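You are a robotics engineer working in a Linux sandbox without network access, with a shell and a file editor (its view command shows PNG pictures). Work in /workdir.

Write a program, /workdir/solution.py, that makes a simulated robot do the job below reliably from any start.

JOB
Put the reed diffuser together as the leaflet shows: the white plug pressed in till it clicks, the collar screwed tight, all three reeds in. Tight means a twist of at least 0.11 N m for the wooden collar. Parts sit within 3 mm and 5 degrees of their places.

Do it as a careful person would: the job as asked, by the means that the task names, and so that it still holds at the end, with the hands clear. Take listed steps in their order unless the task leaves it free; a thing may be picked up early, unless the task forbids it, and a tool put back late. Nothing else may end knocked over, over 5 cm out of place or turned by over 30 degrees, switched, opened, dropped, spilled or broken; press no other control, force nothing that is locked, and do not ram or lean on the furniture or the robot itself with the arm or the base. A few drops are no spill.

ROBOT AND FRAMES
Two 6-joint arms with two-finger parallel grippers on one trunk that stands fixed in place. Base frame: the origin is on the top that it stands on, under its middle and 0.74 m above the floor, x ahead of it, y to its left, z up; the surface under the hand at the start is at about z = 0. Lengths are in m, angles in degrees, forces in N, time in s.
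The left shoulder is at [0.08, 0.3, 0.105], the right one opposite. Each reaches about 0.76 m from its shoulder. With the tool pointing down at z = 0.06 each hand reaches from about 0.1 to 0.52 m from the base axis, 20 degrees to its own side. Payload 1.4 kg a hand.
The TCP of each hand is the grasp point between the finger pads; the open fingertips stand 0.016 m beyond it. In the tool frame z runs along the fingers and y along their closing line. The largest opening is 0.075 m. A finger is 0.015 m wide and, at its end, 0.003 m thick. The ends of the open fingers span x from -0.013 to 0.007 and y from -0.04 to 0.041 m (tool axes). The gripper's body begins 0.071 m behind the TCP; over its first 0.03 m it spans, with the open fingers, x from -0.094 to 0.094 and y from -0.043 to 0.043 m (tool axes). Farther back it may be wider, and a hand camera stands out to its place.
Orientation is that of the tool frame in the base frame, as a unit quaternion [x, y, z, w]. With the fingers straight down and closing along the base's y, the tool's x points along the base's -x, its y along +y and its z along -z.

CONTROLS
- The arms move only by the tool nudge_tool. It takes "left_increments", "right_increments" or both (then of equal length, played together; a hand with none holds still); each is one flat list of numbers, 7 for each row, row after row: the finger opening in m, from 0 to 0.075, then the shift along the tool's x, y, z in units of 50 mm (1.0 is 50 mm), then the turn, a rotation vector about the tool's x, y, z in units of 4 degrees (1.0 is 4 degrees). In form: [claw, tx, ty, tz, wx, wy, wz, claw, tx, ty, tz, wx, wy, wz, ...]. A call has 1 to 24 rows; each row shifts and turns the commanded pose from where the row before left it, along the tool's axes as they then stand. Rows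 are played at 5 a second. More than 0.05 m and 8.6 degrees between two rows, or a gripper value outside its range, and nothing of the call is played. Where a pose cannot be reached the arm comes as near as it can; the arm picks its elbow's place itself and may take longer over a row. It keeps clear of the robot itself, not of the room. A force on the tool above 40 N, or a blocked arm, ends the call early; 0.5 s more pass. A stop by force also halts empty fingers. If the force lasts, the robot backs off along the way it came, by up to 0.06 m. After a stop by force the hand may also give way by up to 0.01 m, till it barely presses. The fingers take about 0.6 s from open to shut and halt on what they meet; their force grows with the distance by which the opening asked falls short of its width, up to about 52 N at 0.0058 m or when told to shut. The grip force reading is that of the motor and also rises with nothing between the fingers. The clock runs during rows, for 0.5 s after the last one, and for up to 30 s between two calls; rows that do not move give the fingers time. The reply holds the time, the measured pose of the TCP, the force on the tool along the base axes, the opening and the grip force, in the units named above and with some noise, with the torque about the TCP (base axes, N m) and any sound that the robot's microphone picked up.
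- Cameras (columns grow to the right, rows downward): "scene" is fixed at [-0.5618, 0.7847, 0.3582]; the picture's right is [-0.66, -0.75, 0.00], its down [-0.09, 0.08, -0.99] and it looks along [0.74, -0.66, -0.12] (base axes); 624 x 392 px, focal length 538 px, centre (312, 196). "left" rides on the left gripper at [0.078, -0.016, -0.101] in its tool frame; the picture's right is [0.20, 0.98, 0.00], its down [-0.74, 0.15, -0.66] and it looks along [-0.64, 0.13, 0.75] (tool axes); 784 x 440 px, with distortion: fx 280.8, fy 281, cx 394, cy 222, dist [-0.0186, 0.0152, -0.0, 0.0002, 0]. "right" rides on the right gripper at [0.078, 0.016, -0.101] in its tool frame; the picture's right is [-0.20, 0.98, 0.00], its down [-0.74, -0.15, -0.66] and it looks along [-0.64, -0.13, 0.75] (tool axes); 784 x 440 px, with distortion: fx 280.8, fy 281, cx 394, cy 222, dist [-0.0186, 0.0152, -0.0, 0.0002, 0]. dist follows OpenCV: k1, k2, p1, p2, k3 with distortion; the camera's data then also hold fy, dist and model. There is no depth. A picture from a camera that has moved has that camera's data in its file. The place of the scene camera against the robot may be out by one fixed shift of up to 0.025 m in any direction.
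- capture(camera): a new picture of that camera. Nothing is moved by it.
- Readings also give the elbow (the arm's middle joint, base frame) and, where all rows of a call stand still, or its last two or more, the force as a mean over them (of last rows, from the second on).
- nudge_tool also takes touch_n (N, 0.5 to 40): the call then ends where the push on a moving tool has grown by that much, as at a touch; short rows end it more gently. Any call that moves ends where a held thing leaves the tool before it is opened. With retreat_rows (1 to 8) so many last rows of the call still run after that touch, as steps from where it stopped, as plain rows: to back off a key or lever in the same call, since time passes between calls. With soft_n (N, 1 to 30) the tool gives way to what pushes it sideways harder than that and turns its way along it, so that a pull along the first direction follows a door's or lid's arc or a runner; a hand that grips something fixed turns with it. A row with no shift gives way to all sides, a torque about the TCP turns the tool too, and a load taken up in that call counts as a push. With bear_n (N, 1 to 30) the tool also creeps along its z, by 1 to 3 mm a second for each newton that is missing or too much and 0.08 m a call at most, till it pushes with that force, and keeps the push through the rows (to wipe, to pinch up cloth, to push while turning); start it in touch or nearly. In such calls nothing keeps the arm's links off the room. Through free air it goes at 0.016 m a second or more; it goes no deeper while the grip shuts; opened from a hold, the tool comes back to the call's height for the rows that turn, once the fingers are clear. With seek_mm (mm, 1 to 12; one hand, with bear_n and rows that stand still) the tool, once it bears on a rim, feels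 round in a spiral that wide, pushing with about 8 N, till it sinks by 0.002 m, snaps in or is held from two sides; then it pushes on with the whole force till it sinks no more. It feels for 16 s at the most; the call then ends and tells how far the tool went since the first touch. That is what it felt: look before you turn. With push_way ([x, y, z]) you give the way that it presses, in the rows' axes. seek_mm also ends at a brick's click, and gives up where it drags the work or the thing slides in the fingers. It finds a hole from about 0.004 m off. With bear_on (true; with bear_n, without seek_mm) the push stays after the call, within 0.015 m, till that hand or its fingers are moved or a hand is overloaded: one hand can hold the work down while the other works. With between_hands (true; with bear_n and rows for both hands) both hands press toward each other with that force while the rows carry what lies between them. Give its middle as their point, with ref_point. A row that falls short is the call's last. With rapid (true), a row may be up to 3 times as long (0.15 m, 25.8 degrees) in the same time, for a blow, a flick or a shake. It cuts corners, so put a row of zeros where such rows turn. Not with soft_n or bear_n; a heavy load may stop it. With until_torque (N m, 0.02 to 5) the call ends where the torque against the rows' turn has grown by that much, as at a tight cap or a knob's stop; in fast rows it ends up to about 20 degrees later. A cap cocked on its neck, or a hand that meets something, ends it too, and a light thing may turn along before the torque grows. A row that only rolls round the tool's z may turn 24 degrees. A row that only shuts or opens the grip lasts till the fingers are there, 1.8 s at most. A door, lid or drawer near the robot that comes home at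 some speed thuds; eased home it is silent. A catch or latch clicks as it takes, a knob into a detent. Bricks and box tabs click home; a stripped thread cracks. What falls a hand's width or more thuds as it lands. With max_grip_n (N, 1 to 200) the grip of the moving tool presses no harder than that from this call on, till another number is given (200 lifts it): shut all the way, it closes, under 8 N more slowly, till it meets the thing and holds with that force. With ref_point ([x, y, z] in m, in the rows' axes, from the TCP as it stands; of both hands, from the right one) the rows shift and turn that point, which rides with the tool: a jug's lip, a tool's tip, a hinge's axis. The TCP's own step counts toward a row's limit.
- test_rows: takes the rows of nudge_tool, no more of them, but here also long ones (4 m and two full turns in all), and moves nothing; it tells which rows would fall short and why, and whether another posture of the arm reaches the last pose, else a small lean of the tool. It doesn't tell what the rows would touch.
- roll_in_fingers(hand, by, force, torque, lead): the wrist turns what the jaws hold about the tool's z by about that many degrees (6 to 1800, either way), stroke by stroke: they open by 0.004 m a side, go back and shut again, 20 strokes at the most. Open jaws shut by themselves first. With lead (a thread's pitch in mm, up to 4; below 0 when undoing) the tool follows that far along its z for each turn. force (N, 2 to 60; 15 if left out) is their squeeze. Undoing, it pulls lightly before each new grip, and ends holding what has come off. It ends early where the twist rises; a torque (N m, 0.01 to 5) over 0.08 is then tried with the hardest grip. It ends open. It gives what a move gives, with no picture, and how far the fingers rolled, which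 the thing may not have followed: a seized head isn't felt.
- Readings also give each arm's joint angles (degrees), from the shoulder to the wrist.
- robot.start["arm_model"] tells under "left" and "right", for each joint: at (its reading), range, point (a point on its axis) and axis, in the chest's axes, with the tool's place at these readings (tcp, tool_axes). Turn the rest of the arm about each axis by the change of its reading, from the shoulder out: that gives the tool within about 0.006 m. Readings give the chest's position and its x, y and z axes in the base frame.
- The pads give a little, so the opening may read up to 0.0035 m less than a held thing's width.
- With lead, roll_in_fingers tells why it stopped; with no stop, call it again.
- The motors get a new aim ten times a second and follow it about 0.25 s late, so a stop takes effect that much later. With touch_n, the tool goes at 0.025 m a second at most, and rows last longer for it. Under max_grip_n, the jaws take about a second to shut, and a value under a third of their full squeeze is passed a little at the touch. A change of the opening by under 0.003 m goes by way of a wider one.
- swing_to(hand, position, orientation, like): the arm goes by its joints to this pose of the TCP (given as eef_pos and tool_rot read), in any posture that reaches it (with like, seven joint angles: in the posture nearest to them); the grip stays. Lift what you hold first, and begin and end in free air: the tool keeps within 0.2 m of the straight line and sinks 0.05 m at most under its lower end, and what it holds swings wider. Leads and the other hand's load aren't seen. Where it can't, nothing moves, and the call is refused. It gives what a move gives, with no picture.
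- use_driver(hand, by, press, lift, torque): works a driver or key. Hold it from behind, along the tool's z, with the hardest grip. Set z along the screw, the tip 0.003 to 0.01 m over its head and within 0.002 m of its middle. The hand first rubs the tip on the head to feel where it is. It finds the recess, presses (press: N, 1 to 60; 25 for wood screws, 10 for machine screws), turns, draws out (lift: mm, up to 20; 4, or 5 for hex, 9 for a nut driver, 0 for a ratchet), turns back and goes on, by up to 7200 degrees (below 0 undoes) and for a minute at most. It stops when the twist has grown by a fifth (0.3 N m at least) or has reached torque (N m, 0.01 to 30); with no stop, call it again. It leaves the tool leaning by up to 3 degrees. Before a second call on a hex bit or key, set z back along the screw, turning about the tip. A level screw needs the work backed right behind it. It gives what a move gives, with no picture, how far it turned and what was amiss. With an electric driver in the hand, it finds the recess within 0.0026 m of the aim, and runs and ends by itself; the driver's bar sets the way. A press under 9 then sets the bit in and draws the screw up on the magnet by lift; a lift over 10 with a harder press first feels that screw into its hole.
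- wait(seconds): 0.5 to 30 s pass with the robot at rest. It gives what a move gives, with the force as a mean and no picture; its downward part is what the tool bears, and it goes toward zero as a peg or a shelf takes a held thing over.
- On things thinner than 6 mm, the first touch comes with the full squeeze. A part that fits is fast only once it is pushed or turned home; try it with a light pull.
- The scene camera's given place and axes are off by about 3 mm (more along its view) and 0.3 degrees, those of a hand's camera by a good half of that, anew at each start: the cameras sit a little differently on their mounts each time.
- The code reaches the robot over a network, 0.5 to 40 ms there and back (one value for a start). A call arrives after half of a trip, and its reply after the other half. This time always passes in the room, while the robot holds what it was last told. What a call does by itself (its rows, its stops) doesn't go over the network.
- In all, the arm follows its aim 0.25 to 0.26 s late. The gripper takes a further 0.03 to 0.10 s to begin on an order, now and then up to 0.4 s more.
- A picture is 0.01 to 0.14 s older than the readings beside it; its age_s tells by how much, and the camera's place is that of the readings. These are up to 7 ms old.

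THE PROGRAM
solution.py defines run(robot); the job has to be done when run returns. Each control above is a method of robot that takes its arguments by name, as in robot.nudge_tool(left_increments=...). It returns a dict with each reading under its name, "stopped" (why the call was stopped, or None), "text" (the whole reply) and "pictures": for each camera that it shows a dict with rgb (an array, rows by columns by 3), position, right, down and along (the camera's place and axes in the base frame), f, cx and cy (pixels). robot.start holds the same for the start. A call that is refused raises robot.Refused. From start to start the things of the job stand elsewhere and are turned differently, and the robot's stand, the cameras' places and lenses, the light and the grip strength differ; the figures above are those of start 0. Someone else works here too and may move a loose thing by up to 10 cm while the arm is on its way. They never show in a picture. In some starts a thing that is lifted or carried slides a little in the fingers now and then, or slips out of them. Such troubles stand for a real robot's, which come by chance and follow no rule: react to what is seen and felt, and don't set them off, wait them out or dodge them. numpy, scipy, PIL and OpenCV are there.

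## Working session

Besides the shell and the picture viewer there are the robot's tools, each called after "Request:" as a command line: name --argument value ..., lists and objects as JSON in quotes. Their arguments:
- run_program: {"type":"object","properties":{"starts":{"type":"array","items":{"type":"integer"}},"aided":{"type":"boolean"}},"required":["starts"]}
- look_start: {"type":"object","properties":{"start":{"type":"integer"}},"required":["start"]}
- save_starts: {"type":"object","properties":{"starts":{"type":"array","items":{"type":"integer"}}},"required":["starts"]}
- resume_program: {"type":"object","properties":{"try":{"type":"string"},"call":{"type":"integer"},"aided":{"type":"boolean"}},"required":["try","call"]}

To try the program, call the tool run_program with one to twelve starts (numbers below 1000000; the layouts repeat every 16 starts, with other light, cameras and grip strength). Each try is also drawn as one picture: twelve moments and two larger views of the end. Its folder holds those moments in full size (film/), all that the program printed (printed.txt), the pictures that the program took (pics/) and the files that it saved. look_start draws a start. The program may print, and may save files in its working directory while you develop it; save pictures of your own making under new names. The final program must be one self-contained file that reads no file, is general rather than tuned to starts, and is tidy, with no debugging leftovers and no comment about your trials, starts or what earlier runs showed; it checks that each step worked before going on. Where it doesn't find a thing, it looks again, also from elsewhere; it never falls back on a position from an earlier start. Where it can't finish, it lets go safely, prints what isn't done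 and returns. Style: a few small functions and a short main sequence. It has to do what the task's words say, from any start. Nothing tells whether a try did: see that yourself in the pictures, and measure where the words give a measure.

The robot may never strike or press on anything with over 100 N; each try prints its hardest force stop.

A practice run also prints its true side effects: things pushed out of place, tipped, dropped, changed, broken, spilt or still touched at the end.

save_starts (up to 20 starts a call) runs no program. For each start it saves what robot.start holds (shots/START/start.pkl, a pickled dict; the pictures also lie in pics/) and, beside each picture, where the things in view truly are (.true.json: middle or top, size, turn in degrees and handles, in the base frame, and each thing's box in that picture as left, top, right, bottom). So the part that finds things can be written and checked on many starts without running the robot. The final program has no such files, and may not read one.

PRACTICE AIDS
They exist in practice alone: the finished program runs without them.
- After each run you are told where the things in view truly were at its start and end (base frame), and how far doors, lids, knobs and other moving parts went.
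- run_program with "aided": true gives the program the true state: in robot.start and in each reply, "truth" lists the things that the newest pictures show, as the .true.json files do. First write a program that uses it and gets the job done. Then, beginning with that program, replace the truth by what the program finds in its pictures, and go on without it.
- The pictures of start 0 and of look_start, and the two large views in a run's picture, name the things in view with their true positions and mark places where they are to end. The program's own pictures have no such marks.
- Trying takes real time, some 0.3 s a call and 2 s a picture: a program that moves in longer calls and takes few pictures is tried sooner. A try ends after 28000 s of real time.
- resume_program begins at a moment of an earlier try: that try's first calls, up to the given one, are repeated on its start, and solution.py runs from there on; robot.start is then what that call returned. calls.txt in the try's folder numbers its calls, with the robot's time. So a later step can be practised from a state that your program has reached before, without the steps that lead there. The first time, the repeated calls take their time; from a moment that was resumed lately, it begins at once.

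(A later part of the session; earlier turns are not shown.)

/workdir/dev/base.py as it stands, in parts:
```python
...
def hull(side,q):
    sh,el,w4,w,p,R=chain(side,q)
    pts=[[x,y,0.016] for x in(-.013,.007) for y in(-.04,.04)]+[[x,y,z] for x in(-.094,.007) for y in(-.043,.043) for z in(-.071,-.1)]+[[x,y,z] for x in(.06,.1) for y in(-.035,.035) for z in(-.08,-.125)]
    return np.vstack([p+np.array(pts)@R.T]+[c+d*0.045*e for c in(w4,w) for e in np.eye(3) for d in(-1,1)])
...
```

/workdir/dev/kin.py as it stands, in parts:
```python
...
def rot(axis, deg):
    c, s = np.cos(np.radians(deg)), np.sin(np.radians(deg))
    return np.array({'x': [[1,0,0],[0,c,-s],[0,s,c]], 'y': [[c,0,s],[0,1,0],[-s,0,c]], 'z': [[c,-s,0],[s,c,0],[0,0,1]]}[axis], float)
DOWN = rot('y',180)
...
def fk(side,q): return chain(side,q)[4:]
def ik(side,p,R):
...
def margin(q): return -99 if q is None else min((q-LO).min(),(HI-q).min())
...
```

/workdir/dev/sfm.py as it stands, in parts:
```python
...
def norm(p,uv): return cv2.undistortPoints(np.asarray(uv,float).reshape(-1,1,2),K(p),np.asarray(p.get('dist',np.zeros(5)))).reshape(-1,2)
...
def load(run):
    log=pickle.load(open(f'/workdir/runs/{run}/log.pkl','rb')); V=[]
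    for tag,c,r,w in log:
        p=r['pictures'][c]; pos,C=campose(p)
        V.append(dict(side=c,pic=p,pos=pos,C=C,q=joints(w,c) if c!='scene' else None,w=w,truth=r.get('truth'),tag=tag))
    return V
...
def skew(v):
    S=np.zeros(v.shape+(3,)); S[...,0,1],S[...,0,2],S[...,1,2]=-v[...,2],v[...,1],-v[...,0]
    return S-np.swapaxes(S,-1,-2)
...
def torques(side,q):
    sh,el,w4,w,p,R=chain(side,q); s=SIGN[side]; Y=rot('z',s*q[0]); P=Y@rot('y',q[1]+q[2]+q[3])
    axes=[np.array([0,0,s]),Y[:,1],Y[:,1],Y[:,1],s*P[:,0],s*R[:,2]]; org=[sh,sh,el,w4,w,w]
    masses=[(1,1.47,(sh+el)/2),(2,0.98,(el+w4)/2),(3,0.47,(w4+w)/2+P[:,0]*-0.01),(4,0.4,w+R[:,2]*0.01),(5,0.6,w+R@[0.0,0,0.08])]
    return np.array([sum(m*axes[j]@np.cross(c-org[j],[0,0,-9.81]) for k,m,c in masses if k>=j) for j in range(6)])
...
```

```bash
cd /workdir
cat > dev/design.py <<'EOF'
import sys; sys.path.insert(0,'/workdir/dev')
from sfm import *
exec(open('/workdir/dev/base.py').read())
rng=np.random.default_rng(0)
side='left'; mt=np.array([0.0775,-0.016,-0.1013]); mR=Rot.from_rotvec([-34.341,-27.9474,74.6565],degrees=True).as_matrix()
mask=cv2.dilate(cv2.imread('/workdir/dev/mask_left.png',0),np.ones((25,25)))
gx,gy=np.meshgrid(np.arange(0.02,0.48,0.03),np.arange(-0.42,0.421,0.03)); G=np.c_[gx.ravel(),gy.ravel(),np.full(gx.size,0.03)]
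G=G[(np.hypot(G[:,0]-.06,abs(G[:,1])-.3)>0.11)&(np.hypot(G[:,0],G[:,1])>0.07)]
mirror=np.array([np.argmin(np.linalg.norm(G-g*[1,-1,1],axis=1)) for g in G])
def safe(q):
    h=hull(side,q)
    return h[:,2].min()>0.215 and h[:,0].max()<0.44 and h[:,0].min()>0.09 and h[:,1].min()>-0.08 and h[:,1].max()<0.48
def campose2(q,t=np.zeros(12)):
    p,R=fk(side,q+t[:6]); return p+R@(mt+t[6:9]),R@Rot.from_rotvec(t[9:],degrees=True).as_matrix()@mR,p,R
def jac(q,tcp=False):
    a=campose2(q); J=np.zeros((6,12))
    for k in range(12):
        t=np.zeros(12); t[k]=1e-4; b=campose2(q,t); o=2*tcp
        J[:3,k]=(b[o]-a[o])/1e-4; J[3:,k]=Rot.from_matrix(b[o+1]@a[o+1].T).as_rotvec()/1e-4
    tau=torques(side,q)
    return np.c_[J,J[:,1:5]*tau[1:5]]
cands=[]
while len(cands)<2500:
    q=np.array([rng.uniform(-25,85),rng.uniform(-30,35),rng.uniform(40,115),rng.uniform(45,84),rng.uniform(50,130),rng.uniform(-110,110)]).round()
    if not safe(q): continue
    P,C,p,R=campose2(q)
    if C[2,2]>-0.35: continue
    Y=(G-P)@C; uv=(Y[:,:2]/np.maximum(Y[:,2:],1e-3)*281+[394,222]).astype(int)
    vis=(Y[:,2]>0)&(uv[:,0]>25)&(uv[:,0]<760)&(uv[:,1]>25)&(uv[:,1]<415)
    vis[vis]=mask[uv[vis,1],uv[vis,0]]==0
    qual=vis*np.clip(0.4/np.linalg.norm(Y,axis=1),0,1)**2
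    if qual.mean()<0.15: continue
    Lf=np.array([[.5,y,.1] for y in np.linspace(-.15,.2,8)]); Y=(Lf-P)@C; uv=(Y[:,:2]/np.maximum(Y[:,2:],1e-3)*281+[394,222]).astype(int)
    v2=(Y[:,2]>0)&(uv[:,0]>5)&(uv[:,0]<780)&(uv[:,1]>5)&(uv[:,1]<435); v2[v2]=mask[uv[v2,1],uv[v2,0]]==0
    if v2.sum()<3: continue
    J=jac(q); N=J[:,:6]@J[:,:6].T*0.08**2+np.diag([.0005**2]*3+[.001**2]*3)
    Gz=np.zeros((6,7)); Gz[:3,:3]=np.eye(3); Gz[:3,3:6]=-skew(P); Gz[3:,3:6]=np.eye(3); Gz[:3,6]=P
    A=np.c_[J,Gz]; cands.append((q,qual,A.T@np.linalg.solve(N,A)))
work=[ik(side,np.array(p),rot('z',y)@DOWN) for p in ([.25,0,.11],[.3,.1,.02],[.38,.2,.02],[.15,.1,.02]) for y in(-90,-45,0)]
Jw=np.vstack([jac(q,True)*np.array([1000]*3+[100]*3)[:,None] for q in work if margin(q)>0])
H0=np.diag(1/np.array([2.]*6+[.002]*3+[.2]*3+[.02,.03,.2,.3]+[.003,.003,.001,.004,.004,.01,.005])**2)
def score(S):
    H=H0+sum(cands[i][2] for i in S); cov=np.linalg.inv(H)[:16,:16]; e=np.sqrt(np.trace(Jw@cov@Jw.T)/len(Jw))
    c=sum(cands[i][1] for i in S); c=c+c[mirror]
    return e*2+np.mean(np.exp(-c/1.5))*10,e,c
S=list(rng.choice(len(cands),8))
for it in range(4):
    for k in range(len(S)):
        S[k]=min(range(len(cands)),key=lambda i:score(S[:k]+[i]+S[k+1:])[0])
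    s,e,c=score(S); print(s,e,c.min(),np.percentile(c,[5,25,50]))
import itertools
Q=[cands[i][0] for i in S]; park=np.array([-10,-25,85,80,90,0.])
def cost(a,b): return np.abs(a-b).max()+(0 if all(safe(a+(b-a)*f) for f in np.linspace(0,1,15)) else 1000)
D={(i,j):cost(a,b) for i,a in enumerate(Q+[park]) for j,b in enumerate(Q+[park])}
best=min(itertools.permutations(range(8)),key=lambda p:sum(D[a,b] for a,b in zip((8,)+p,p+(8,))))
print(sum(D[a,b] for a,b in zip((8,)+best,best+(8,))))
for i in best: print(Q[i].astype(int).tolist(),campose2(Q[i])[0],campose2(Q[i])[1][:,2])
EOF
time python3 dev/design.py
```

```text
2.5379816192331 1.0729921539178136 0.34887006399962806 [3.5512 4.6304 5.93  ]
2.536233206119291 1.0781895047676981 0.6301096227395795 [3.7126 4.607  5.7921]
2.536233206119291 1.0781895047676981 0.6301096227395795 [3.7126 4.607  5.7921]
2.536233206119291 1.0781895047676981 0.6301096227395795 [3.7126 4.607  5.7921]
641.0
[34, -3, 81, 82, 58, 67] [0.1715 0.0623 0.4046] [ 0.4598 -0.1337 -0.8779]
[35, 16, 41, 83, 51, 101] [0.2536 0.004  0.5283] [ 0.3477 -0.2485 -0.9041]
[-5, -10, 83, 83, 92, -108] [0.3145 0.4455 0.38  ] [ 0.3041 -0.6016 -0.7386]
[53, -25, 115, 74, 130, -108] [0.2802 0.2309 0.366 ] [ 0.112  -0.1736 -0.9784]
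[53, -25, 115, 74, 130, -108] [0.2802 0.2309 0.366 ] [ 0.112  -0.1736 -0.9784]
[55, -6, 74, 80, 97, -93] [0.3119 0.1657 0.4051] [-0.1521 -0.7453 -0.6492]
[-15, -29, 99, 77, 80, -102] [0.2216 0.4562 0.3478] [ 0.5296 -0.663  -0.5291]
[57, -16, 92, 78, 74, -13] [0.1209 0.194  0.2972] [ 0.3074 -0.8807 -0.3604]
real	1m9.100s
user	1m8.080s
sys	0m0.260s
```

```bash
cd /workdir; cat > /tmp/t.py <<'EOF'
import sys; sys.path.insert(0,'/workdir/dev')
from sfm import *
import kin
from scipy.optimize import least_squares
V=load('003_start0')
def res(t):
    kin.UPPER,kin.FORE,kin.CRANK,kin.WRIST=t[:4]; kin.TOOL=np.array([t[4],0,t[5]]); r=[];r2=[];r3=[]
    for v in V:
        p,R=kin.fk(v['side'],v['q']); r.append((p-v['w'][v['side']+'_eef_pos'])*1000)
        o=6 if v['side']=='left' else 12
        r2.append((p+R@t[o:o+3]-v['pos'])*1000); r3.append(Rot.from_matrix(R@Rot.from_rotvec(t[o+3:o+6],degrees=True).as_matrix()@v['C'].T).as_rotvec(degrees=True)*5)
    return np.array([r,r2,r3])
t0=np.array([.264,.2523,13.76,.0738,.044,.1665,.078,-.016,-.101,-34.3,-27.9,74.6,.078,.016,-.102,-29.5,-36.2,96.8])
print(res(t0).std(1),res(t0).mean(1))
s=least_squares(lambda t:res(t).ravel(),t0,x_scale='jac'); print(s.x.round(5).tolist()); print(res(s.x).std(1))
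st=pickle.load(open('/workdir/shots/1/start.pkl','rb')); print(st['arm_model']['left'])
EOF
python3 /tmp/t.py
```

```text
[[0.1656 0.2027 0.2473]
 [0.3127 0.3216 0.219 ]
 [0.2558 0.2946 0.2865]] [[ 0.0542 -0.0219  0.0462]
 [-0.5017 -0.1064 -0.425 ]
 [ 0.0951 -0.0358  0.1738]]
[0.26401, 0.25254, 13.82005, 0.07404, 0.04406, 0.16656, 0.07754, -0.016, -0.10131, -34.33252, -27.94575, 74.66763, 0.07769, 0.01599, -0.10205, -29.48728, -36.23995, 96.77835]
[[0.1777 0.227  0.2504]
 [0.2559 0.2579 0.2279]
 [0.1613 0.2514 0.1615]]
{'at': [0.25, 24.97, 0.0, 72.59, 82.54, 89.83, 0.38], 'range': [[-148.0, 173.0], [-88.0, 118.0], [0.0, 0.0], [2.0, 175.0], [-88.0, 88.0], [2.0, 178.0], [-118.0, 118.0]], 'point': [[0.06, 0.3, -0.0409], [0.08, 0.2999, 0.0], [0.08, 0.2999, 0.0], [0.1914, 0.2994, 0.2394], [0.4422, 0.2983, 0.2666], [0.4816, 0.2982, 0.1925], [0.442, 0.2982, 0.1573]], 'axis': [[0.0, 0.0, -1.0], [0.0043, 1.0, 0.0], [0.0, 0.0, 0.0], [0.0043, 1.0, 0.0], [0.0043, 1.0, 0.0], [1.0, -0.0043, -0.0018], [0.0018, 0.003, 1.0]], 'slides': [False, False, False, False, False, False, False], 'tcp': [0.3978, 0.2977, 0.0264], 'tool_axes': [[-1.0, -0.0023, 0.0018], [-0.0024, 1.0, -0.003], [-0.0018, -0.003, -1.0]]}
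```

```bash
mkdir -p /workdir/src; cd /workdir; cat > src/a_geometry.py <<'EOF'
import itertools

import cv2
import numpy as np
from scipy.optimize import least_squares
from scipy.spatial.transform import Rotation

UP = np.array([0.0, 0.0, 1.0])


# ---------------------------------------------------------------- geometry

def unit(v):
    return v / np.linalg.norm(v, axis=-1, keepdims=True)


def turn(axis, degrees):
    """The 4 x 4 pose that turns about 'x', 'y' or 'z'."""
    i, j = {"x": (1, 2), "y": (2, 0), "z": (0, 1)}[axis]
    pose = np.eye(4)
    pose[i, i] = pose[j, j] = np.cos(np.radians(degrees))
    pose[j, i] = np.sin(np.radians(degrees))
    pose[i, j] = -pose[j, i]
    return pose


def shift(offset, rotation_degrees=None):
    """The 4 x 4 pose with this offset and, if given, this rotation vector."""
    pose = np.eye(4)
    pose[:3, 3] = offset
    if rotation_degrees is not None:
        pose[:3, :3] = cv2.Rodrigues(np.radians(np.array(rotation_degrees, float)))[0]
    return pose


def carry(pose, points):
    return np.asarray(points) @ pose[:3, :3].T + pose[:3, 3]


def rotation_of(pose):
    return Rotation.from_matrix(pose[:3, :3]).as_rotvec(degrees=True)


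def angle_between(a, b):
    return np.degrees(np.arccos(np.clip(unit(a) @ unit(b), -1, 1)))


def line_between(start, end, step, step_degrees=7.0):
    """Poses along a straight line, without its start."""
    way, twist = end[:3, 3] - start[:3, 3], rotation_of(np.linalg.inv(start) @ end)
    count = int(max(np.linalg.norm(way) / step, np.linalg.norm(twist) / step_degrees)) + 1
    return [shift(way * k / count) @ start @ shift(0, twist * k / count) for k in range(1, count + 1)]


def tool_pose(point, heading, lean):
    """The tool at a point, its fingers leaning from straight down toward the heading."""
    return shift(point) @ turn("z", heading) @ turn("y", 180 - lean)

EOF
cat > src/b_arm.py <<'EOF'

# ---------------------------------------------------------------- the arms

UPPER_ARM, FOREARM, CRANK, WRIST = 0.264, 0.2525, 13.82, 0.074
WRIST_TO_TCP = np.array([0.0441, 0.0, 0.1666])
JOINT_LOW = np.array([-148.0, -88.0, 2.0, -88.0, 2.0, -118.0])
JOINT_HIGH = np.array([173.0, 118.0, 175.0, 88.0, 178.0, 118.0])
LINK_MASSES = (1.47, 0.98, 0.47, 0.4, 0.6)
OPEN = 0.075

# What the readings leave out, per arm: joint offsets (degrees), the sag of joints 2 to 5
# (degrees per N m) and the shift (m) and turn (degrees) of the camera on its mount.
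ERROR_MEAN = np.array([0.0] * 6 + [0.055, 0.04, 0.4, 0.8] + [0.0] * 6)
ERROR_SPREAD = np.array([3.0] * 6 + [0.02, 0.02, 0.15, 0.25] + [0.002] * 3 + [0.2] * 3)


class Arm:
    """One arm's geometry. Joint angles and poses are true ones unless they are called 'read'."""

    def __init__(self, robot, side):
        self.robot, self.side, self.sign = robot, side, 1 if side == "right" else -1
        self.base = np.array([0.06, -0.3 * self.sign, 0.105])
        self.error = ERROR_MEAN.copy()
        self.reply = robot.start
        self.opening = OPEN
        read = np.delete(robot.start["arm_model"][side]["at"], 2)
        self.aim = self.tool(read)
        self.mount = np.linalg.inv(self.aim) @ camera_pose(robot.start["pictures"][side])

    def links(self, q):
        """The poses of shoulder, elbow, wrist pitch, wrist centre and TCP."""
        shoulder = shift(self.base) @ turn("z", self.sign * q[0]) @ shift([0.02, 0, 0]) @ turn("y", q[1])
        elbow = shoulder @ shift(UP * UPPER_ARM) @ turn("y", q[2] - CRANK)
        pitch = elbow @ shift(UP * FOREARM) @ turn("y", q[3] + CRANK)
        wrist = pitch @ shift(UP * WRIST) @ turn("x", self.sign * (q[4] - 90))
        return shoulder, elbow, pitch, wrist, wrist @ turn("z", self.sign * q[5]) @ shift(WRIST_TO_TCP)

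    def tool(self, q):
        return self.links(q)[-1]

    def solve(self, pose):
        """The joint angles of a tool pose, whatever their ranges; NaN where it is too far."""
        wrist = carry(pose, -WRIST_TO_TCP) - self.base
        yaw = np.degrees(np.arctan2(wrist[1], wrist[0]))
        rest = turn("z", -yaw) @ pose
        pitch = np.degrees(np.arctan2(rest[0, 2], rest[2, 2])) % 360
        sway = -np.degrees(np.arcsin(np.clip(rest[1, 2], -1, 1)))
        rest = turn("x", -sway) @ turn("y", -pitch) @ rest
        out = np.hypot(*wrist[:2]) - 0.02 - WRIST * np.sin(np.radians(pitch))
        up = wrist[2] - WRIST * np.cos(np.radians(pitch))
        bend = (out ** 2 + up ** 2 - UPPER_ARM ** 2 - FOREARM ** 2) / (2 * UPPER_ARM * FOREARM)
        if abs(bend) > 0.98:
            return np.full(6, np.nan)
        shoulder = np.degrees(np.arctan2(out, up) - np.arctan2(FOREARM * np.sqrt(1 - bend ** 2), UPPER_ARM + FOREARM * bend))
        elbow = np.degrees(np.arccos(bend)) + CRANK
        roll = np.degrees(np.arctan2(rest[1, 0], rest[0, 0]))
        return np.array([self.sign * yaw, shoulder, elbow, pitch - shoulder - elbow, 90 + self.sign * sway, self.sign * roll])

    def weight_torques(self, q):
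        """The torque of the arm's weight on joints 2 to 5."""
        links = self.links(q)
        at = [link[:3, 3] for link in links[:4]]
        centres = [(a + b) / 2 for a, b in zip(at, at[1:])] + [carry(links[3], UP * d) for d in (0.01, 0.08)]
        axes = [links[0][:3, 1]] * 3 + [self.sign * links[3][:3, 0]]
        levers = [np.array(LINK_MASSES[j:]) @ (centres[j:] - at[j]) for j in range(4)]
        return np.array([9.81 * (axis[1] * lever[0] - axis[0] * lever[1]) for axis, lever in zip(axes, levers)])

    def deviation(self, q):
        """True joint angles less read ones."""
        return self.error[:6] + np.r_[0, self.error[6:10] * self.weight_torques(q), 0]

    def read_pose(self):
        reply = self.reply
        return shift(reply[self.side + "_eef_pos"], Rotation.from_quat(reply[self.side + "_tool_rot"]).as_rotvec(degrees=True))

    def joints(self, read_pose=None):
        read = self.solve(self.read_pose() if read_pose is None else read_pose)
        return read + self.deviation(read)

    def pose(self):
        return self.tool(self.joints())

    def aimed_pose(self):
        return self.tool(self.joints(self.aim))

    def lens(self):
        """The camera's pose in the tool frame."""
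        return shift(self.error[10:13]) @ self.mount @ shift(0, self.error[13:])

    def spare_range(self, q):
        """Degrees left till the first joint is at its end."""
        read = q - self.error[:6] - np.r_[0, self.error[6:10] * [6.0, 4.5, 0.3, 0.0], 0]
        return -np.inf if np.isnan(q[0]) else min((read - JOINT_LOW).min(), (JOINT_HIGH - read).min())

    def rows(self, path):
        """The rows of nudge_tool that lead through these joint angles."""
        rows = []
        for q in path:
            aim = self.tool(q - self.deviation(q))
            step = np.linalg.inv(self.aim) @ aim
            rows.append([self.opening, *step[:3, 3] / 0.05, *rotation_of(step) / 4])
            self.aim = aim
        return rows

    def play(self, path, still=0, **options):
        """Moves through these joint angles. Returns why it was stopped, if it was."""
        rows = self.rows(path) + [[self.opening] + [0] * 6] * still
        for first in range(0, len(rows), 24):
            increments = np.ravel(rows[first:first + 24]).tolist()
            self.reply = self.robot.nudge_tool(**{self.side + "_increments": increments}, **options)
            if self.reply["stopped"]:
                self.aim = self.read_pose()
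                return self.reply["stopped"]
        return None

    def move(self, pose, step=0.03, **options):
        return self.play([self.solve(p) for p in line_between(self.aimed_pose(), pose, step)], **options)

    def swing(self, *stations, **options):
        """Moves joint by joint through these stations."""
        path = [self.joints(self.aim)]
        for station in stations:
            start = path[-1]
            for count in itertools.count(1):
                leg = np.linspace(start, station, count + 1)
                steps = [np.linalg.inv(self.tool(a)) @ self.tool(b) for a, b in zip(leg, leg[1:])]
                if all(np.linalg.norm(s[:3, 3]) < 0.035 and np.linalg.norm(rotation_of(s)) < 8 for s in steps):
                    break
            path.extend(leg[1:])
        return self.play(path[1:], **options)

    def look(self):
        self.reply = self.robot.wait(seconds=0.5)
        return View(self, self.robot.capture(camera=self.side)["pictures"][self.side])

EOF
cat > src/c_view.py <<'EOF'

# ---------------------------------------------------------------- pictures

def camera_pose(picture):
    axes = np.array([picture["right"], picture["down"], picture["along"]]).T
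    return shift(picture["position"], Rotation.from_matrix(axes).as_rotvec(degrees=True))


class View:
    """A picture of a hand's camera and where it was taken."""

    def __init__(self, arm, picture):
        self.arm, self.rgb, self.opening = arm, picture["rgb"], arm.opening
        self.focal = np.array([picture["f"], picture.get("fy", picture["f"])])
        self.centre = np.array([picture["cx"], picture["cy"]])
        self.distortion = np.array(picture.get("dist", np.zeros(5)), float)
        self.read = arm.solve(camera_pose(picture) @ np.linalg.inv(arm.mount))
        self.place()

    def place(self, play=0.0):
        self.tool = self.arm.tool(self.read + self.arm.deviation(self.read) + play)
        self.pose = self.tool @ self.arm.lens()
        self.origin = self.pose[:3, 3]

    def project(self, points):
        """Pixels of points in the base frame; what is behind the camera lands far outside."""
        local = (np.asarray(points) - self.origin) @ self.pose[:3, :3]
        flat = np.clip(local[..., :2] / np.maximum(local[..., 2:], 1e-6), -3, 3)
        radius2 = (flat ** 2).sum(-1, keepdims=True)
        return flat * (1 + self.distortion[0] * radius2 + self.distortion[1] * radius2 ** 2) * self.focal + self.centre

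    def local_rays(self, pixels):
        matrix = np.array([[self.focal[0], 0, self.centre[0]], [0, self.focal[1], self.centre[1]], [0, 0, 1]])
        flat = cv2.undistortPoints(np.array(pixels, float).reshape(-1, 1, 2), matrix, self.distortion).reshape(-1, 2)
        return unit(np.c_[flat, np.ones(len(flat))])

    def rays(self, pixels):
        return self.local_rays(pixels) @ self.pose[:3, :3].T

EOF
cat > src/d_calibrate.py <<'EOF'

# ---------------------------------------------------------------- self-calibration

def features(view, mask):
    gray = cv2.cvtColor(view.rgb, cv2.COLOR_RGB2GRAY)
    sift = cv2.SIFT_create(1500, contrastThreshold=0.015, enable_precise_upscale=True)
    points, looks = sift.detectAndCompute(gray, mask)
    return view.local_rays([p.pt for p in points]), np.sqrt(looks / looks.sum(1, keepdims=True))


def match_views(views):
    """For each feature that two pictures share: their numbers and its rays in both cameras."""
    found = []
    for view in views:
        brightest = np.percentile([v.rgb.max(2) for v in views if v.arm is view.arm], 85, axis=0)
        gripper = cv2.dilate((brightest < 105).astype(np.uint8), np.ones((15, 15)))
        found.append(features(view, 1 - gripper))
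    matches = []
    for a, b in itertools.combinations(range(len(views)), 2):
        likeness = found[a][1] @ found[b][1].T
        own, best = np.arange(len(likeness)), likeness.argmax(1)
        second, first = np.partition(likeness, -2, axis=1)[:, -2:].T
        sure = (likeness.argmax(0)[best] == own) & (1 - first < 0.6 * (1 - second))
        matches.append((np.full(sure.sum(), a), np.full(sure.sum(), b), found[a][0][sure], found[b][0][best[sure]]))
    return [np.concatenate(column) for column in zip(*matches)]


def crossing(poses, matches):
    """For each match: by how many radians its rays miss each other, the point where they meet,
    and the derivatives of the miss by shift and turn of either camera."""
    a, b, ray_a, ray_b = matches
    ray_a, ray_b = np.einsum("nij,nj->ni", poses[a, :3, :3], ray_a), np.einsum("nij,nj->ni", poses[b, :3, :3], ray_b)
    base, normal = poses[b, :3, 3] - poses[a, :3, 3], np.cross(ray_a, ray_b)
    by_a, by_b = np.cross(ray_a, np.cross(ray_b, base)), np.cross(ray_b, np.cross(base, ray_a))
    scale = np.sqrt((by_a ** 2 + by_b ** 2).sum(1)) + 1e-9
    depth = (np.cross(base, ray_b) * normal).sum(1) / ((normal ** 2).sum(1) + 1e-12)
    miss = np.where(depth > 0.08, (base * normal).sum(1) / scale, 1.0)
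    points = poses[a, :3, 3] + ray_a * depth[:, None]
    return miss, points, np.c_[-normal, by_a, normal, by_b] / scale[:, None]


def calibrate(arms, views):
    """Finds each arm's errors from features shared by the pictures. Returns those features' places."""
    matches = match_views(views)
    spread = np.r_[ERROR_SPREAD, ERROR_SPREAD, np.full(6 * len(views), 0.08)]

    def poses_for(x):
        for arm, error in zip(arms, (x * spread)[:32].reshape(2, 16)):
            arm.error = ERROR_MEAN + error
        for view, play in zip(views, (x * spread)[32:].reshape(-1, 6)):
            view.place(play)
        return np.array([view.pose for view in views])

    def change(poses, x):
        moved = poses_for(x)
        twist = Rotation.from_matrix(moved[:, :3, :3] @ poses[:, :3, :3].transpose(0, 2, 1)).as_rotvec()
        return np.c_[moved[:, :3, 3] - poses[:, :3, 3], twist] / 1e-3

    x = np.zeros(len(spread))
    slopes = np.zeros((len(views), 6, len(x)))
    columns = np.c_[matches[0][:, None] * 6 + np.arange(6), matches[1][:, None] * 6 + np.arange(6)]
    for pixels in (30, 20, 12, 8, 5, 3, 2, 1.5, 1, 0.7, 0.7, 0.7, 0.7):
        poses = poses_for(x)
        for k in range(32):
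            slopes[:, :, k] = change(poses, x + 1e-3 * (np.arange(len(x)) == k))
        slopes[np.arange(len(views)).repeat(6), :, np.arange(32, len(x))] = np.vstack(
            [slopes[n, :, 16 * arms.index(v.arm):][:, :6].T * 0.08 / ERROR_SPREAD[0] for n, v in enumerate(views)])
        miss, points, derivatives = crossing(poses, matches)
        tolerance = pixels / views[0].focal[0]
        weight = 1 / (1 + (miss / tolerance) ** 2) / tolerance
        jacobian = np.zeros((len(miss), 6 * len(views)))
        np.put_along_axis(jacobian, columns, derivatives * weight[:, None], axis=1)
        jacobian = jacobian @ slopes.reshape(-1, len(x))
        x -= np.linalg.solve(jacobian.T @ jacobian + np.eye(len(x)), jacobian.T @ (miss * weight) + x)
    miss, points, _ = crossing(poses_for(x), matches)
    return points[abs(miss) < tolerance]

EOF
cat > dev/tools.py <<'EOF'

import pickle, time
np.set_printoptions(precision=4, suppress=True, linewidth=170)
PARK = np.array([-10, -25, 85, 80, 90, 0.])
SURVEY = [[34, -3, 81, 82, 58, 67], [39, -1, 90, 76, 62, 99], [35, 16, 41, 83, 51, 101], [-5, -10, 83, 83, 92, -108], [53, -25, 115, 74, 130, -108],
          [55, -6, 74, 80, 97, -93], [-15, -29, 99, 77, 80, -102], [57, -16, 92, 78, 74, -13]]
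class Rec:
    def __init__(s, robot):
        s.robot, s.start, s.Refused, s.log = robot, robot.start, robot.Refused, [('start', {}, robot.start)]
    def __getattr__(s, name):
        def call(**kw):
            r = getattr(s.robot, name)(**kw); s.log.append((name, kw, r)); return r
        return call
    def dump(s, **extra):
        pickle.dump(dict(log=s.log, **extra), open('log.pkl', 'wb'))
def survey(arms):
    views = []
    for arm in arms:
        views.append(View(arm, arm.robot.start['pictures'][arm.side]))
        p = arm.pose()[:3, 3]
        arm.move(tool_pose(p + UP * 0.03, 0, 10)); arm.move(tool_pose([p[0] - 0.01, p[1], 0.27], 0, 35))
        arm.swing(PARK)
    for arm in arms:
        for q in SURVEY:
            arm.swing(np.array(q, float)); views.append(arm.look())
        arm.swing(PARK)
    return views
EOF
cat > build.sh <<'EOF'
#!/bin/bash
cd /workdir; cat src/a_*.py src/b_*.py src/c_*.py src/d_*.py "$@" > solution.py
EOF
chmod +x build.sh
cat > dev/x1.py <<'EOF'
def run(robot):
    robot = Rec(robot); arms = [Arm(robot, s) for s in ('left', 'right')]
    views = survey(arms); t = time.process_time()
    pts = calibrate(arms, views)
    print(len(pts), round(time.process_time() - t, 1))
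    robot.dump(errors=[a.error for a in arms])
EOF
./build.sh dev/tools.py dev/x1.py
cat > /tmp/t.py <<'EOF'
exec(open('/workdir/solution.py').read())
log=pickle.load(open('/workdir/runs/003_start0/log.pkl','rb'))
class R: start=pickle.load(open('/workdir/shots/0/start.pkl','rb'))
arms=[Arm(R,s) for s in('left','right')]
for sel in (slice(0,None,2),slice(1,None,2)):
    views=[View(arms[c=='right'],r['pictures'][c]) for _,c,r,w in log][sel]
    t=time.time(); pts=calibrate(arms,views); print(len(pts),time.time()-t)
    for a in arms: print(a.error, a.tool((q:=a.solve(tool_pose([.25,0,.11],a.sign*50,0)))+a.deviation(q))[:3,2:].T.ravel())
EOF
python3 /tmp/t.py
```

```text
7353 16.33188271522522
[-0.2291 -0.0565 -0.0053  1.8666  2.1633  0.6918  0.0513  0.0384  0.4206  0.9168  0.0012  0.001  -0.0035 -0.1455  0.086   0.0395] [ 0.008   0.0563 -0.9984  0.2514  0.011   0.1086]
[ 0.5962  0.2634 -0.222  -0.0029 -1.1991 -1.4182  0.0526  0.0401  0.3809  0.714  -0.0007  0.0009 -0.0006  0.0911 -0.0888 -0.1145] [-0.0242  0.001  -0.9997  0.2449  0.0033  0.106 ]
8148 17.882404088974
[-0.2284  0.0772 -0.023   1.8528  2.0705  0.6446  0.0505  0.0398  0.4385  0.9557  0.0012  0.001  -0.003  -0.1057  0.1138  0.0623] [ 0.0057  0.0569 -0.9984  0.2512  0.0108  0.1079]
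[ 0.4044  0.2152  0.2295 -0.3384 -1.3204 -1.4311  0.0565  0.0408  0.4138  0.7752 -0.0003  0.0011 -0.0015  0.0761 -0.097  -0.1254] [-0.0269  0.0007 -0.9996  0.2454  0.0025  0.1042]
```

```bash
cd /workdir; cat > /tmp/t.py <<'EOF'
exec(open('/workdir/solution.py').read())
tiles=[]
for s,side in ((9,'right'),(13,'right'),(7,'left'),(8,'right'),(12,'right'),(4,'right')):
    class R: start=pickle.load(open(f'/workdir/shots/{s}/start.pkl','rb'))
    a=Arm(R,side); p=R.start['pictures']['scene']; C=camera_pose(p); T=a.pose()
    def pr(P):
        l=(P-C[:3,3])@C[:3,:3]; return l[...,:2]/l[...,2:]*p['f']+[p['cx'],p['cy']]
    c=pr(carry(T,[-0.02,0,-0.11])); d=np.linalg.norm(C[:3,3]-T[:3,3]); k=600/(0.36/d*p['f'])
    M=np.array([[k,0,300-k*c[0]],[0,k,300-k*c[1]]]); im=cv2.warpAffine((255*(p['rgb']/255.)**0.55).astype(np.uint8),M,(600,600),flags=cv2.INTER_CUBIC)
    def line(A,B,col): cv2.line(im,*[tuple((pr(carry(T,x))@M[:,:2].T+M[:,2]).astype(int).tolist()) for x in(A,B)],col,1)
    def box(lo,hi,col):
        for i in range(3):
            for cs in itertools.product((0,1),repeat=3):
                if cs[i]==0:
                    A=np.where(cs,hi,lo); B=A.copy(); B[i]=hi[i]; line(A,B,col)
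    box([-.094,-.043,-.101],[.007,.043,-.071],(0,255,0)); box([-.013,-.04,0.016],[.007,.04,0.016],(255,0,0)); box([.063,-.015+.016*a.sign,-.116],[.093,.015+.016*a.sign,-.086],(0,255,255))
    box([-.074,-.03,-.27],[-.014,.03,-.101],(255,255,0))
    tiles.append(im)
cv2.imwrite('/tmp/a.png',np.vstack([np.hstack(tiles[:3]),np.hstack(tiles[3:])])[...,::-1])
EOF
python3 /tmp/t.py
```

```text
(no output)
```

View /tmp/a.png

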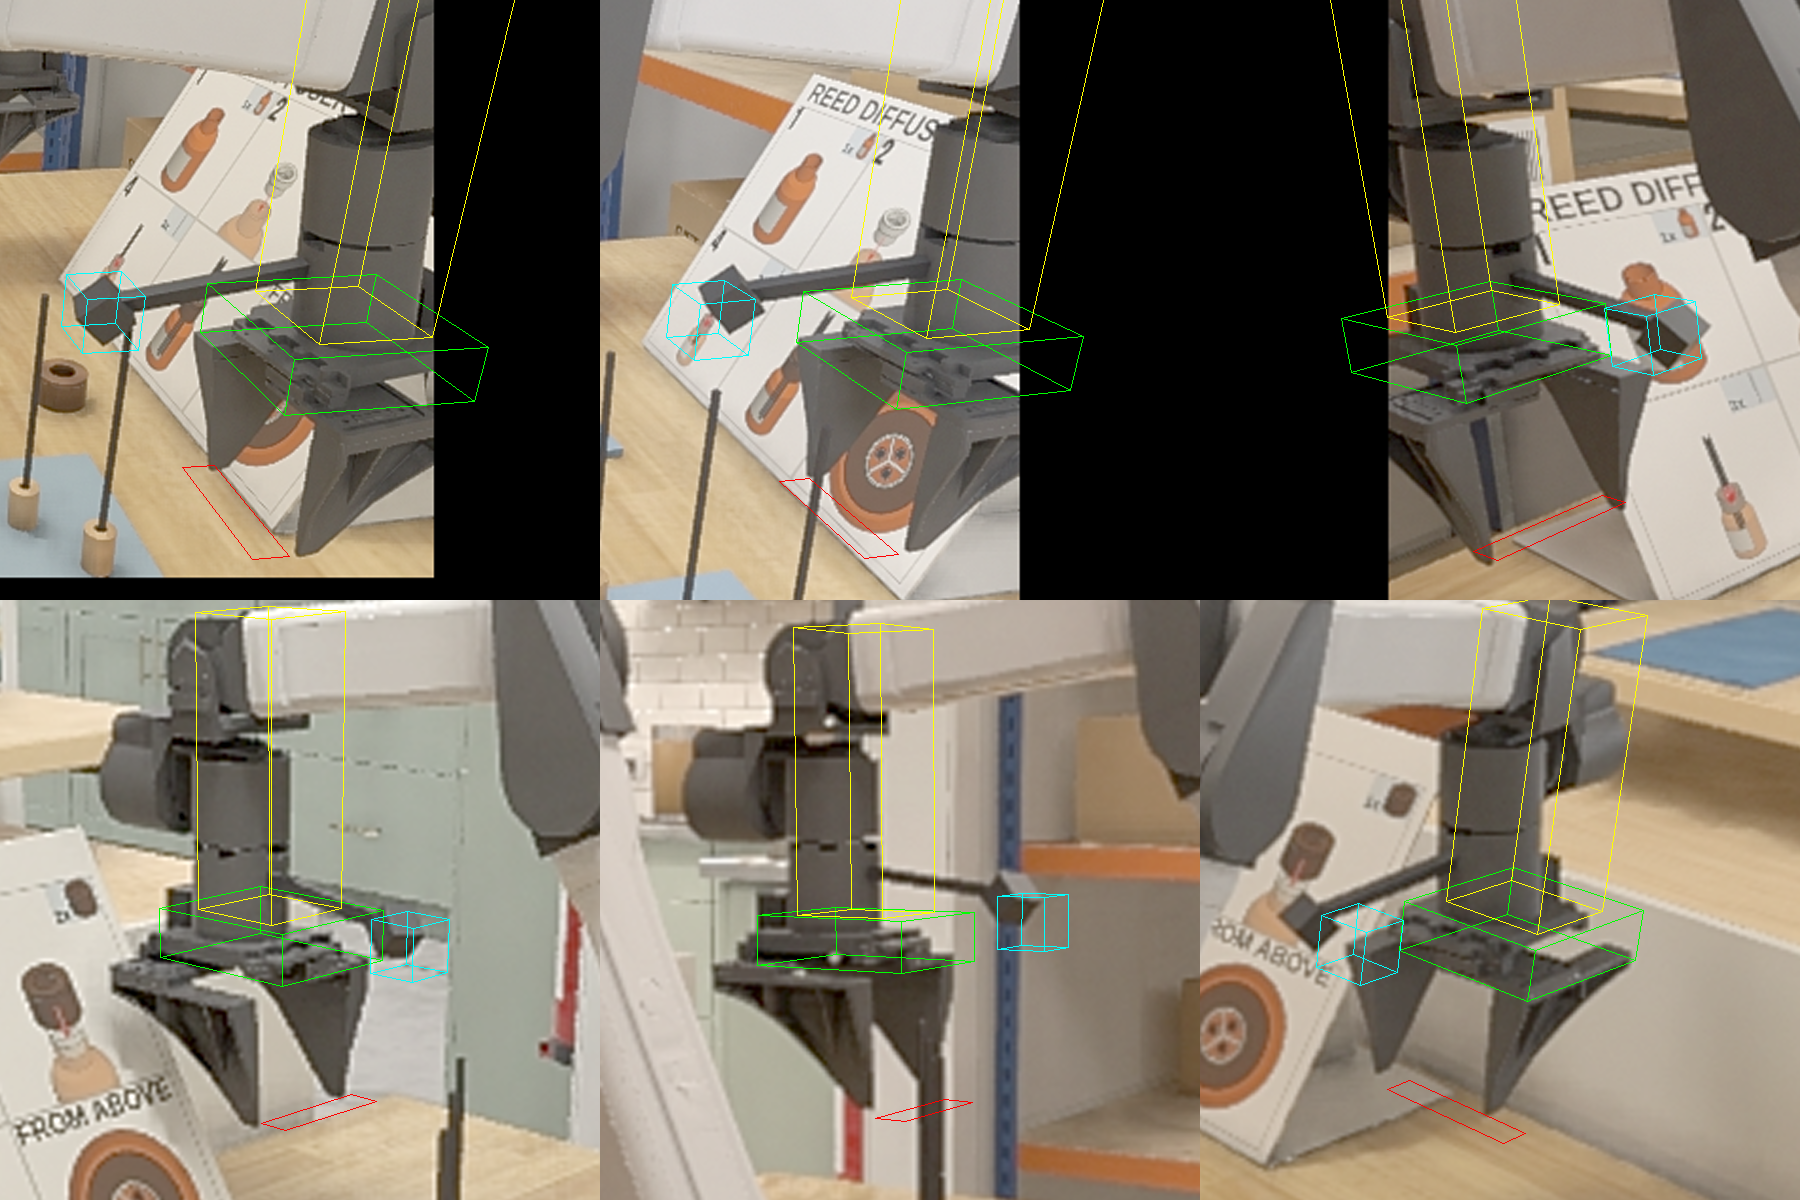

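```bash
cd /workdir; cat > src/e_plan.py <<'EOF'

# ---------------------------------------------------------------- keeping clear

# Balls (x, y, z, radius) in the tool frame; those of a finger are counted from its pad.
FINGER_BALLS = np.array([[-0.001, 0.002, 0.012, 0.004], [-0.003, 0.003, 0.0, 0.008], [-0.007, 0.006, -0.019, 0.012],
                         [-0.011, 0.010, -0.039, 0.017], [-0.008, 0.014, -0.062, 0.017], [-0.04, 0.014, -0.06, 0.02],
                         [-0.075, 0.014, -0.068, 0.018]])
BODY_BALLS = np.array([[x, y, -0.086, 0.023] for x in (-0.018, -0.07) for y in (-0.025, 0.025)]
                      + [[-0.044, 0, z, 0.033] for z in (-0.12, -0.16)] + [[0.01, 0, -0.115, 0.015], [0.045, 0, -0.11, 0.018]])
TRUNK = [([0, 0, 0], [0, 0, 0.05], 0.055), ([0, 0, 0.05], [-0.15, 0, 0.6], 0.03)]


def balls_of(arm, q, opening, load):
    """The arm as balls: the hand with its load first, then wrist, forearm and upper arm."""
    shoulder, elbow, pitch, wrist, tool = arm.links(q)
    finger = FINGER_BALLS + [0, opening / 2, 0, 0]
    hand = np.vstack([finger, finger * [1, -1, 1, 1], BODY_BALLS, [*arm.mount[:3, 3] + [0.002, 0, -0.003], 0.02], *load])
    centres = [carry(tool, hand[:, :3]), carry(pitch, [[0, 0, 0], [-0.06, 0, WRIST]]),
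               carry(elbow, [[-0.055 * (1 - k / 5), 0, 0.05 * k] for k in range(5)]),
               carry(shoulder, [[0, 0, 0.053 * k] for k in range(6)])]
    return np.vstack(centres), np.r_[hand[:, 3], 0.042, 0.038, 0.06, [0.04] * 4, 0.055, [0.042] * 4, 0.055]


def distance_to_rods(points, rods):
    """From each point to the nearest of some round-ended rods (one end, other end, radius)."""
    start, end, radius = (np.array(column, float) for column in zip(*rods))
    way, offset = end - start, points[:, None] - start
    along = np.clip((offset * way).sum(2) / ((way ** 2).sum(1) + 1e-12), 0, 1)
    return (np.linalg.norm(offset - along[..., None] * way, axis=2) - radius).min(1)


class Room:
    """What the arms must not touch: table, trunk, leaflet, each other, and loose things as rods."""

    def __init__(self, arms):
        self.arms, self.things, self.leaflet = arms, {}, None

    def distance_to_leaflet(self, points):
        local = carry(np.linalg.inv(self.leaflet), points)
        slope = np.arctan2(0.0965, 0.265)
        faces = [(abs(local[:, 0]) - 0.0965) * np.cos(slope) + local[:, 2] * np.sin(slope), abs(local[:, 1]) - 0.215, local[:, 2] - 0.265]
        return np.maximum(np.linalg.norm(np.maximum(faces, 0), axis=0) * 0.9, np.max(faces, axis=0))

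    def gauge(self, arm, opening=None, skip=(), load=(), alone=False):
        """A function that tells the arm's clearance at given joint angles."""
        opening = arm.opening if opening is None else opening
        rods = TRUNK + [rod for name, own in self.things.items() if name not in skip for rod in own]
        if not alone:
            other = self.arms[arm is self.arms[0]]
            rods += [(c, c, r + 0.01) for c, r in zip(*balls_of(other, other.joints(), other.opening, ()))]
        rods.append((arm.base - UP * 0.1, arm.base - UP * 0.04, 0.05))

        def clearance(q):
            if not arm.spare_range(q) > 0.5:
                return -1.0
            centres, radii = balls_of(arm, q, opening, load)
            free = np.minimum(distance_to_rods(centres, rods), self.distance_to_leaflet(centres))
            free = np.minimum(free, np.minimum(0.62 - centres[:, 0], centres[:, 2] + 0.01))[:-6]
            own = distance_to_rods(centres[:-13], [(centres[-6], centres[-1], 0.05)])
            return min((free - radii[:-6]).min(), (own - radii[:-13]).min())
        return clearance


def find_route(clearance, start, goal, margin=0.02):
    """Stations in joint space from start to goal that keep the margin, or None."""
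    ends = [(start, min(clearance(start), margin) - 0.002), (goal, min(clearance(goal), margin) - 0.002)]

    def is_free(a, b):
        count = int(abs(b - a).max() / 2) + 2
        for q in np.linspace(a, b, count)[np.argsort(np.arange(count) % 5, kind="stable")]:
            if clearance(q) < min(margin, *(least + abs(q - end).max() * 0.001 for end, least in ends)):
                return False
        return True

    if is_free(start, goal):
        return [goal]
    random = np.random.default_rng(0)
    trees = [[[start]], [[goal]]]
    for attempt in range(500):
        grown, other = trees[attempt % 2], trees[1 - attempt % 2]
        target = start + (goal - start) * random.random() + random.normal([0, -12, -5, -5, 0, 0], [15, 15, 15, 12, 15, 25])
        branch = min(grown, key=lambda b: np.linalg.norm(b[-1] - target))
        target = branch[-1] + (target - branch[-1]) * random.uniform(0.3, 1)
        if clearance(target) > 0 and is_free(branch[-1], target):
            grown.append(branch + [target])
            near = min(other, key=lambda b: np.linalg.norm(b[-1] - target))
            if is_free(target, near[-1]):
                route = (grown[-1] + near[::-1])[::1 if attempt % 2 == 0 else -1]
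                for k in range(len(route) - 2, 0, -1):
                    if is_free(route[k - 1], route[k + 1]):
                        del route[k]
                return route[1:]
    return None

EOF
cat >> dev/tools.py <<'EOF'
def truth_of(robot):
    out = {}
    for _, _, r in robot.log:
        if r.get('truth'):
            reeds = [t for t in r['truth'] if t['name'] == 'diffuser reed']
            for t in r['truth']: out[t['name']] = t
            if len(reeds) == 3: out['reeds'] = reeds
    return out
def true_room(robot, arms):
    T = truth_of(robot); room = Room(arms); lf = T['diffuser leaflet']
    room.leaflet = shift([*lf['centre'][:2], 0]) @ turn('z', lf['yaw'] + 90)
    for n, k, r in (('diffuser bottle', 'bottle', .031), ('neck plug', 'plug', .018), ('wooden collar', 'collar', .026)):
        c = np.array(T[n]['centre']); h = T[n]['size'][2] / 2
        room.things[k] = [(c - UP * h, c + UP * (h - r * .6), r)]
    for i, t in enumerate(T['reeds']):
        c = np.array(t['centre']); room.things[f'reed{i}'] = [(c - UP * .087, c + UP * .087, .006)]
    return room
def travel(room, arm, goal, **kw):
    q = arm.solve(goal) if goal.ndim == 2 else goal
    g = room.gauge(arm, **kw); assert g(q) > 0, ('blocked', g(q), q)
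    route = find_route(g, arm.joints(arm.aim), q); assert route is not None
    s = arm.swing(*route)
    if s: print('STOP', s)
def begin(robot, key):
    """Calibrates, or in a resumed run loads the cached calibration."""
    robot = Rec(robot); path = f'/workdir/dev/cache_{key}.pkl'
    if 'arm_model' in robot.start and robot.start['t'] < 1:
        arms = [Arm(robot, s) for s in ('left', 'right')]
        calibrate(arms, survey(arms))
        pickle.dump((robot.start, [a.error for a in arms], [r for r in robot.log if r[0] == 'capture' and r[2].get('truth')]), open(path, 'wb'))
    else:
        now = robot.start; start, errors, log = pickle.load(open(path, 'rb')); robot.start = start
        robot.log = [(a, b, {'truth': c['truth']}) for a, b, c in log] + robot.log
        arms = [Arm(robot, s) for s in ('left', 'right')]
        now = robot.wait(seconds=0.5)
        for a, e in zip(arms, errors): a.error, a.reply = e, now; a.aim = a.read_pose()
    return robot, arms
def state(arm, tag=''):
    r = arm.reply; d = arm.read_pose()[:3, 3] - arm.aim[:3, 3]
    odd = {k: v for k, v in r.items() if not any(k.startswith(x) for x in ('text', 'truth', 'pictures', 'chest', 'left_', 'right_', 'left joints', 'right joints')) and k != 't' and v}
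    print(tag, 't', r['t'], 'p', (arm.pose()[:3, 3] * 1000).round(1), 'lag', (d * 1000).round(1), 'F', r.get(arm.side + '_mean force', r[arm.side + '_contact_force']), 'M', r[arm.side + '_moment'], 'w', r[arm.side + '_gripper_width'], r[arm.side + '_grip_force'], odd or '')
EOF
cat > build.sh <<'EOF'
#!/bin/bash
cd /workdir; cat src/[a-e]_*.py "$@" > solution.py
EOF
cat > dev/x2.py <<'EOF'
def run(robot):
    robot, arms = begin(robot, 9); L, R = arms
    room = true_room(robot, arms); T = truth_of(robot)
    try:
        for name, top in (('neck plug', .02), ('wooden collar', .029), ('diffuser bottle', .1)):
            c = np.array([*T[name]['centre'][:2], top]); n = 0
            for want, dist in ((5, .15), (25, .11), (45, .10), (65, .10), (80, .11)):
                best = None
                for head in range(-180, 180, 10):
                    for lean in range(-20, 60, 5):
                        P = tool_pose([0, 0, 0], head, lean)
                        for back in (8, 18, 28):
                            ray = turn('y', -(40 - back))[:3, :3] @ UP; d = P[:3, :3] @ ray
                            if abs(angle_between(d, -UP) - want) > 4: continue
                            Q = shift(c - d * dist - P[:3, :3] @ L.mount[:3, 3]) @ P; q = L.solve(Q)
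                            if L.spare_range(q) < 3: continue
                            s = min(room.gauge(L)(q), .012) - abs(q - L.joints()).max() * 1e-5 - back * 1e-4
                            if room.gauge(L)(q) > .006 and (best is None or s > best[0]): best = s, q, head, lean, back
                if best is None: print(name, want, 'none'); continue
                travel(room, L, best[1]); L.look(); print(name, want, best[2:])
    finally:
        robot.dump(errors=[a.error for a in arms])
EOF
./build.sh dev/tools.py dev/x2.py
```

```text
(no output)
```

Request:
run_program --starts '[9]' --aided true

```text
start 9: the program ran to its end; ended at 151 s after 101 calls; force stops 0; side effects: none; picture: runs/004_start9/film.png
truly, at the start (base frame, m): diffuser bottle middle [0.199, 0.036, 0.05], turned 112.0 degrees; diffuser reed middle [0.285, -0.108, 0.097], turned -91.0 degrees; diffuser reed middle [0.318, -0.159, 0.097], turned -91.0 degrees; diffuser reed middle [0.352, -0.21, 0.097], turned -91.0 degrees; neck plug middle [0.319, 0.079, 0.01], turned 81.0 degrees; wooden collar middle [0.403, 0.006, 0.015], turned 14.0 degrees; collar board middle [0.297, 0.192, 0.005], turned -89.0 degrees; reed board middle [0.317, -0.158, 0.02], turned -91.0 degrees; diffuser leaflet middle [0.581, 0.024, 0.133], turned -90.0 degrees
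truly, at the end (base frame, m): diffuser bottle middle [0.199, 0.036, 0.05], turned 112.0 degrees; diffuser reed middle [0.285, -0.108, 0.097], turned -91.0 degrees; diffuser reed middle [0.318, -0.159, 0.097], turned -91.0 degrees; diffuser reed middle [0.352, -0.21, 0.097], turned -91.0 degrees; neck plug middle [0.319, 0.079, 0.01], turned 81.0 degrees; wooden collar middle [0.403, 0.006, 0.015], turned 14.0 degrees; collar board middle [0.297, 0.192, 0.005], turned -89.0 degrees; reed board middle [0.317, -0.158, 0.02], turned -91.0 degrees; diffuser leaflet middle [0.581, 0.024, 0.133], turned -90.0 degrees
neck plug 5 (30, -15, 18)
neck plug 25 (10, 0, 18)
neck plug 45 (0, 20, 18)
neck plug 65 (-10, 30, 8)
neck plug 80 (-10, 45, 8)
wooden collar 5 (70, -20, 18)
wooden collar 25 (70, 0, 18)
wooden collar 45 (70, 20, 18)
wooden collar 65 (50, 40, 18)
wooden collar 80 (40, 55, 18)
diffuser bottle 5 (20, -15, 18)
diffuser bottle 25 (0, 5, 18)
diffuser bottle 45 (-10, 20, 18)
diffuser bottle 65 (-10, 40, 18)
diffuser bottle 80 (-20, 55, 18)
```

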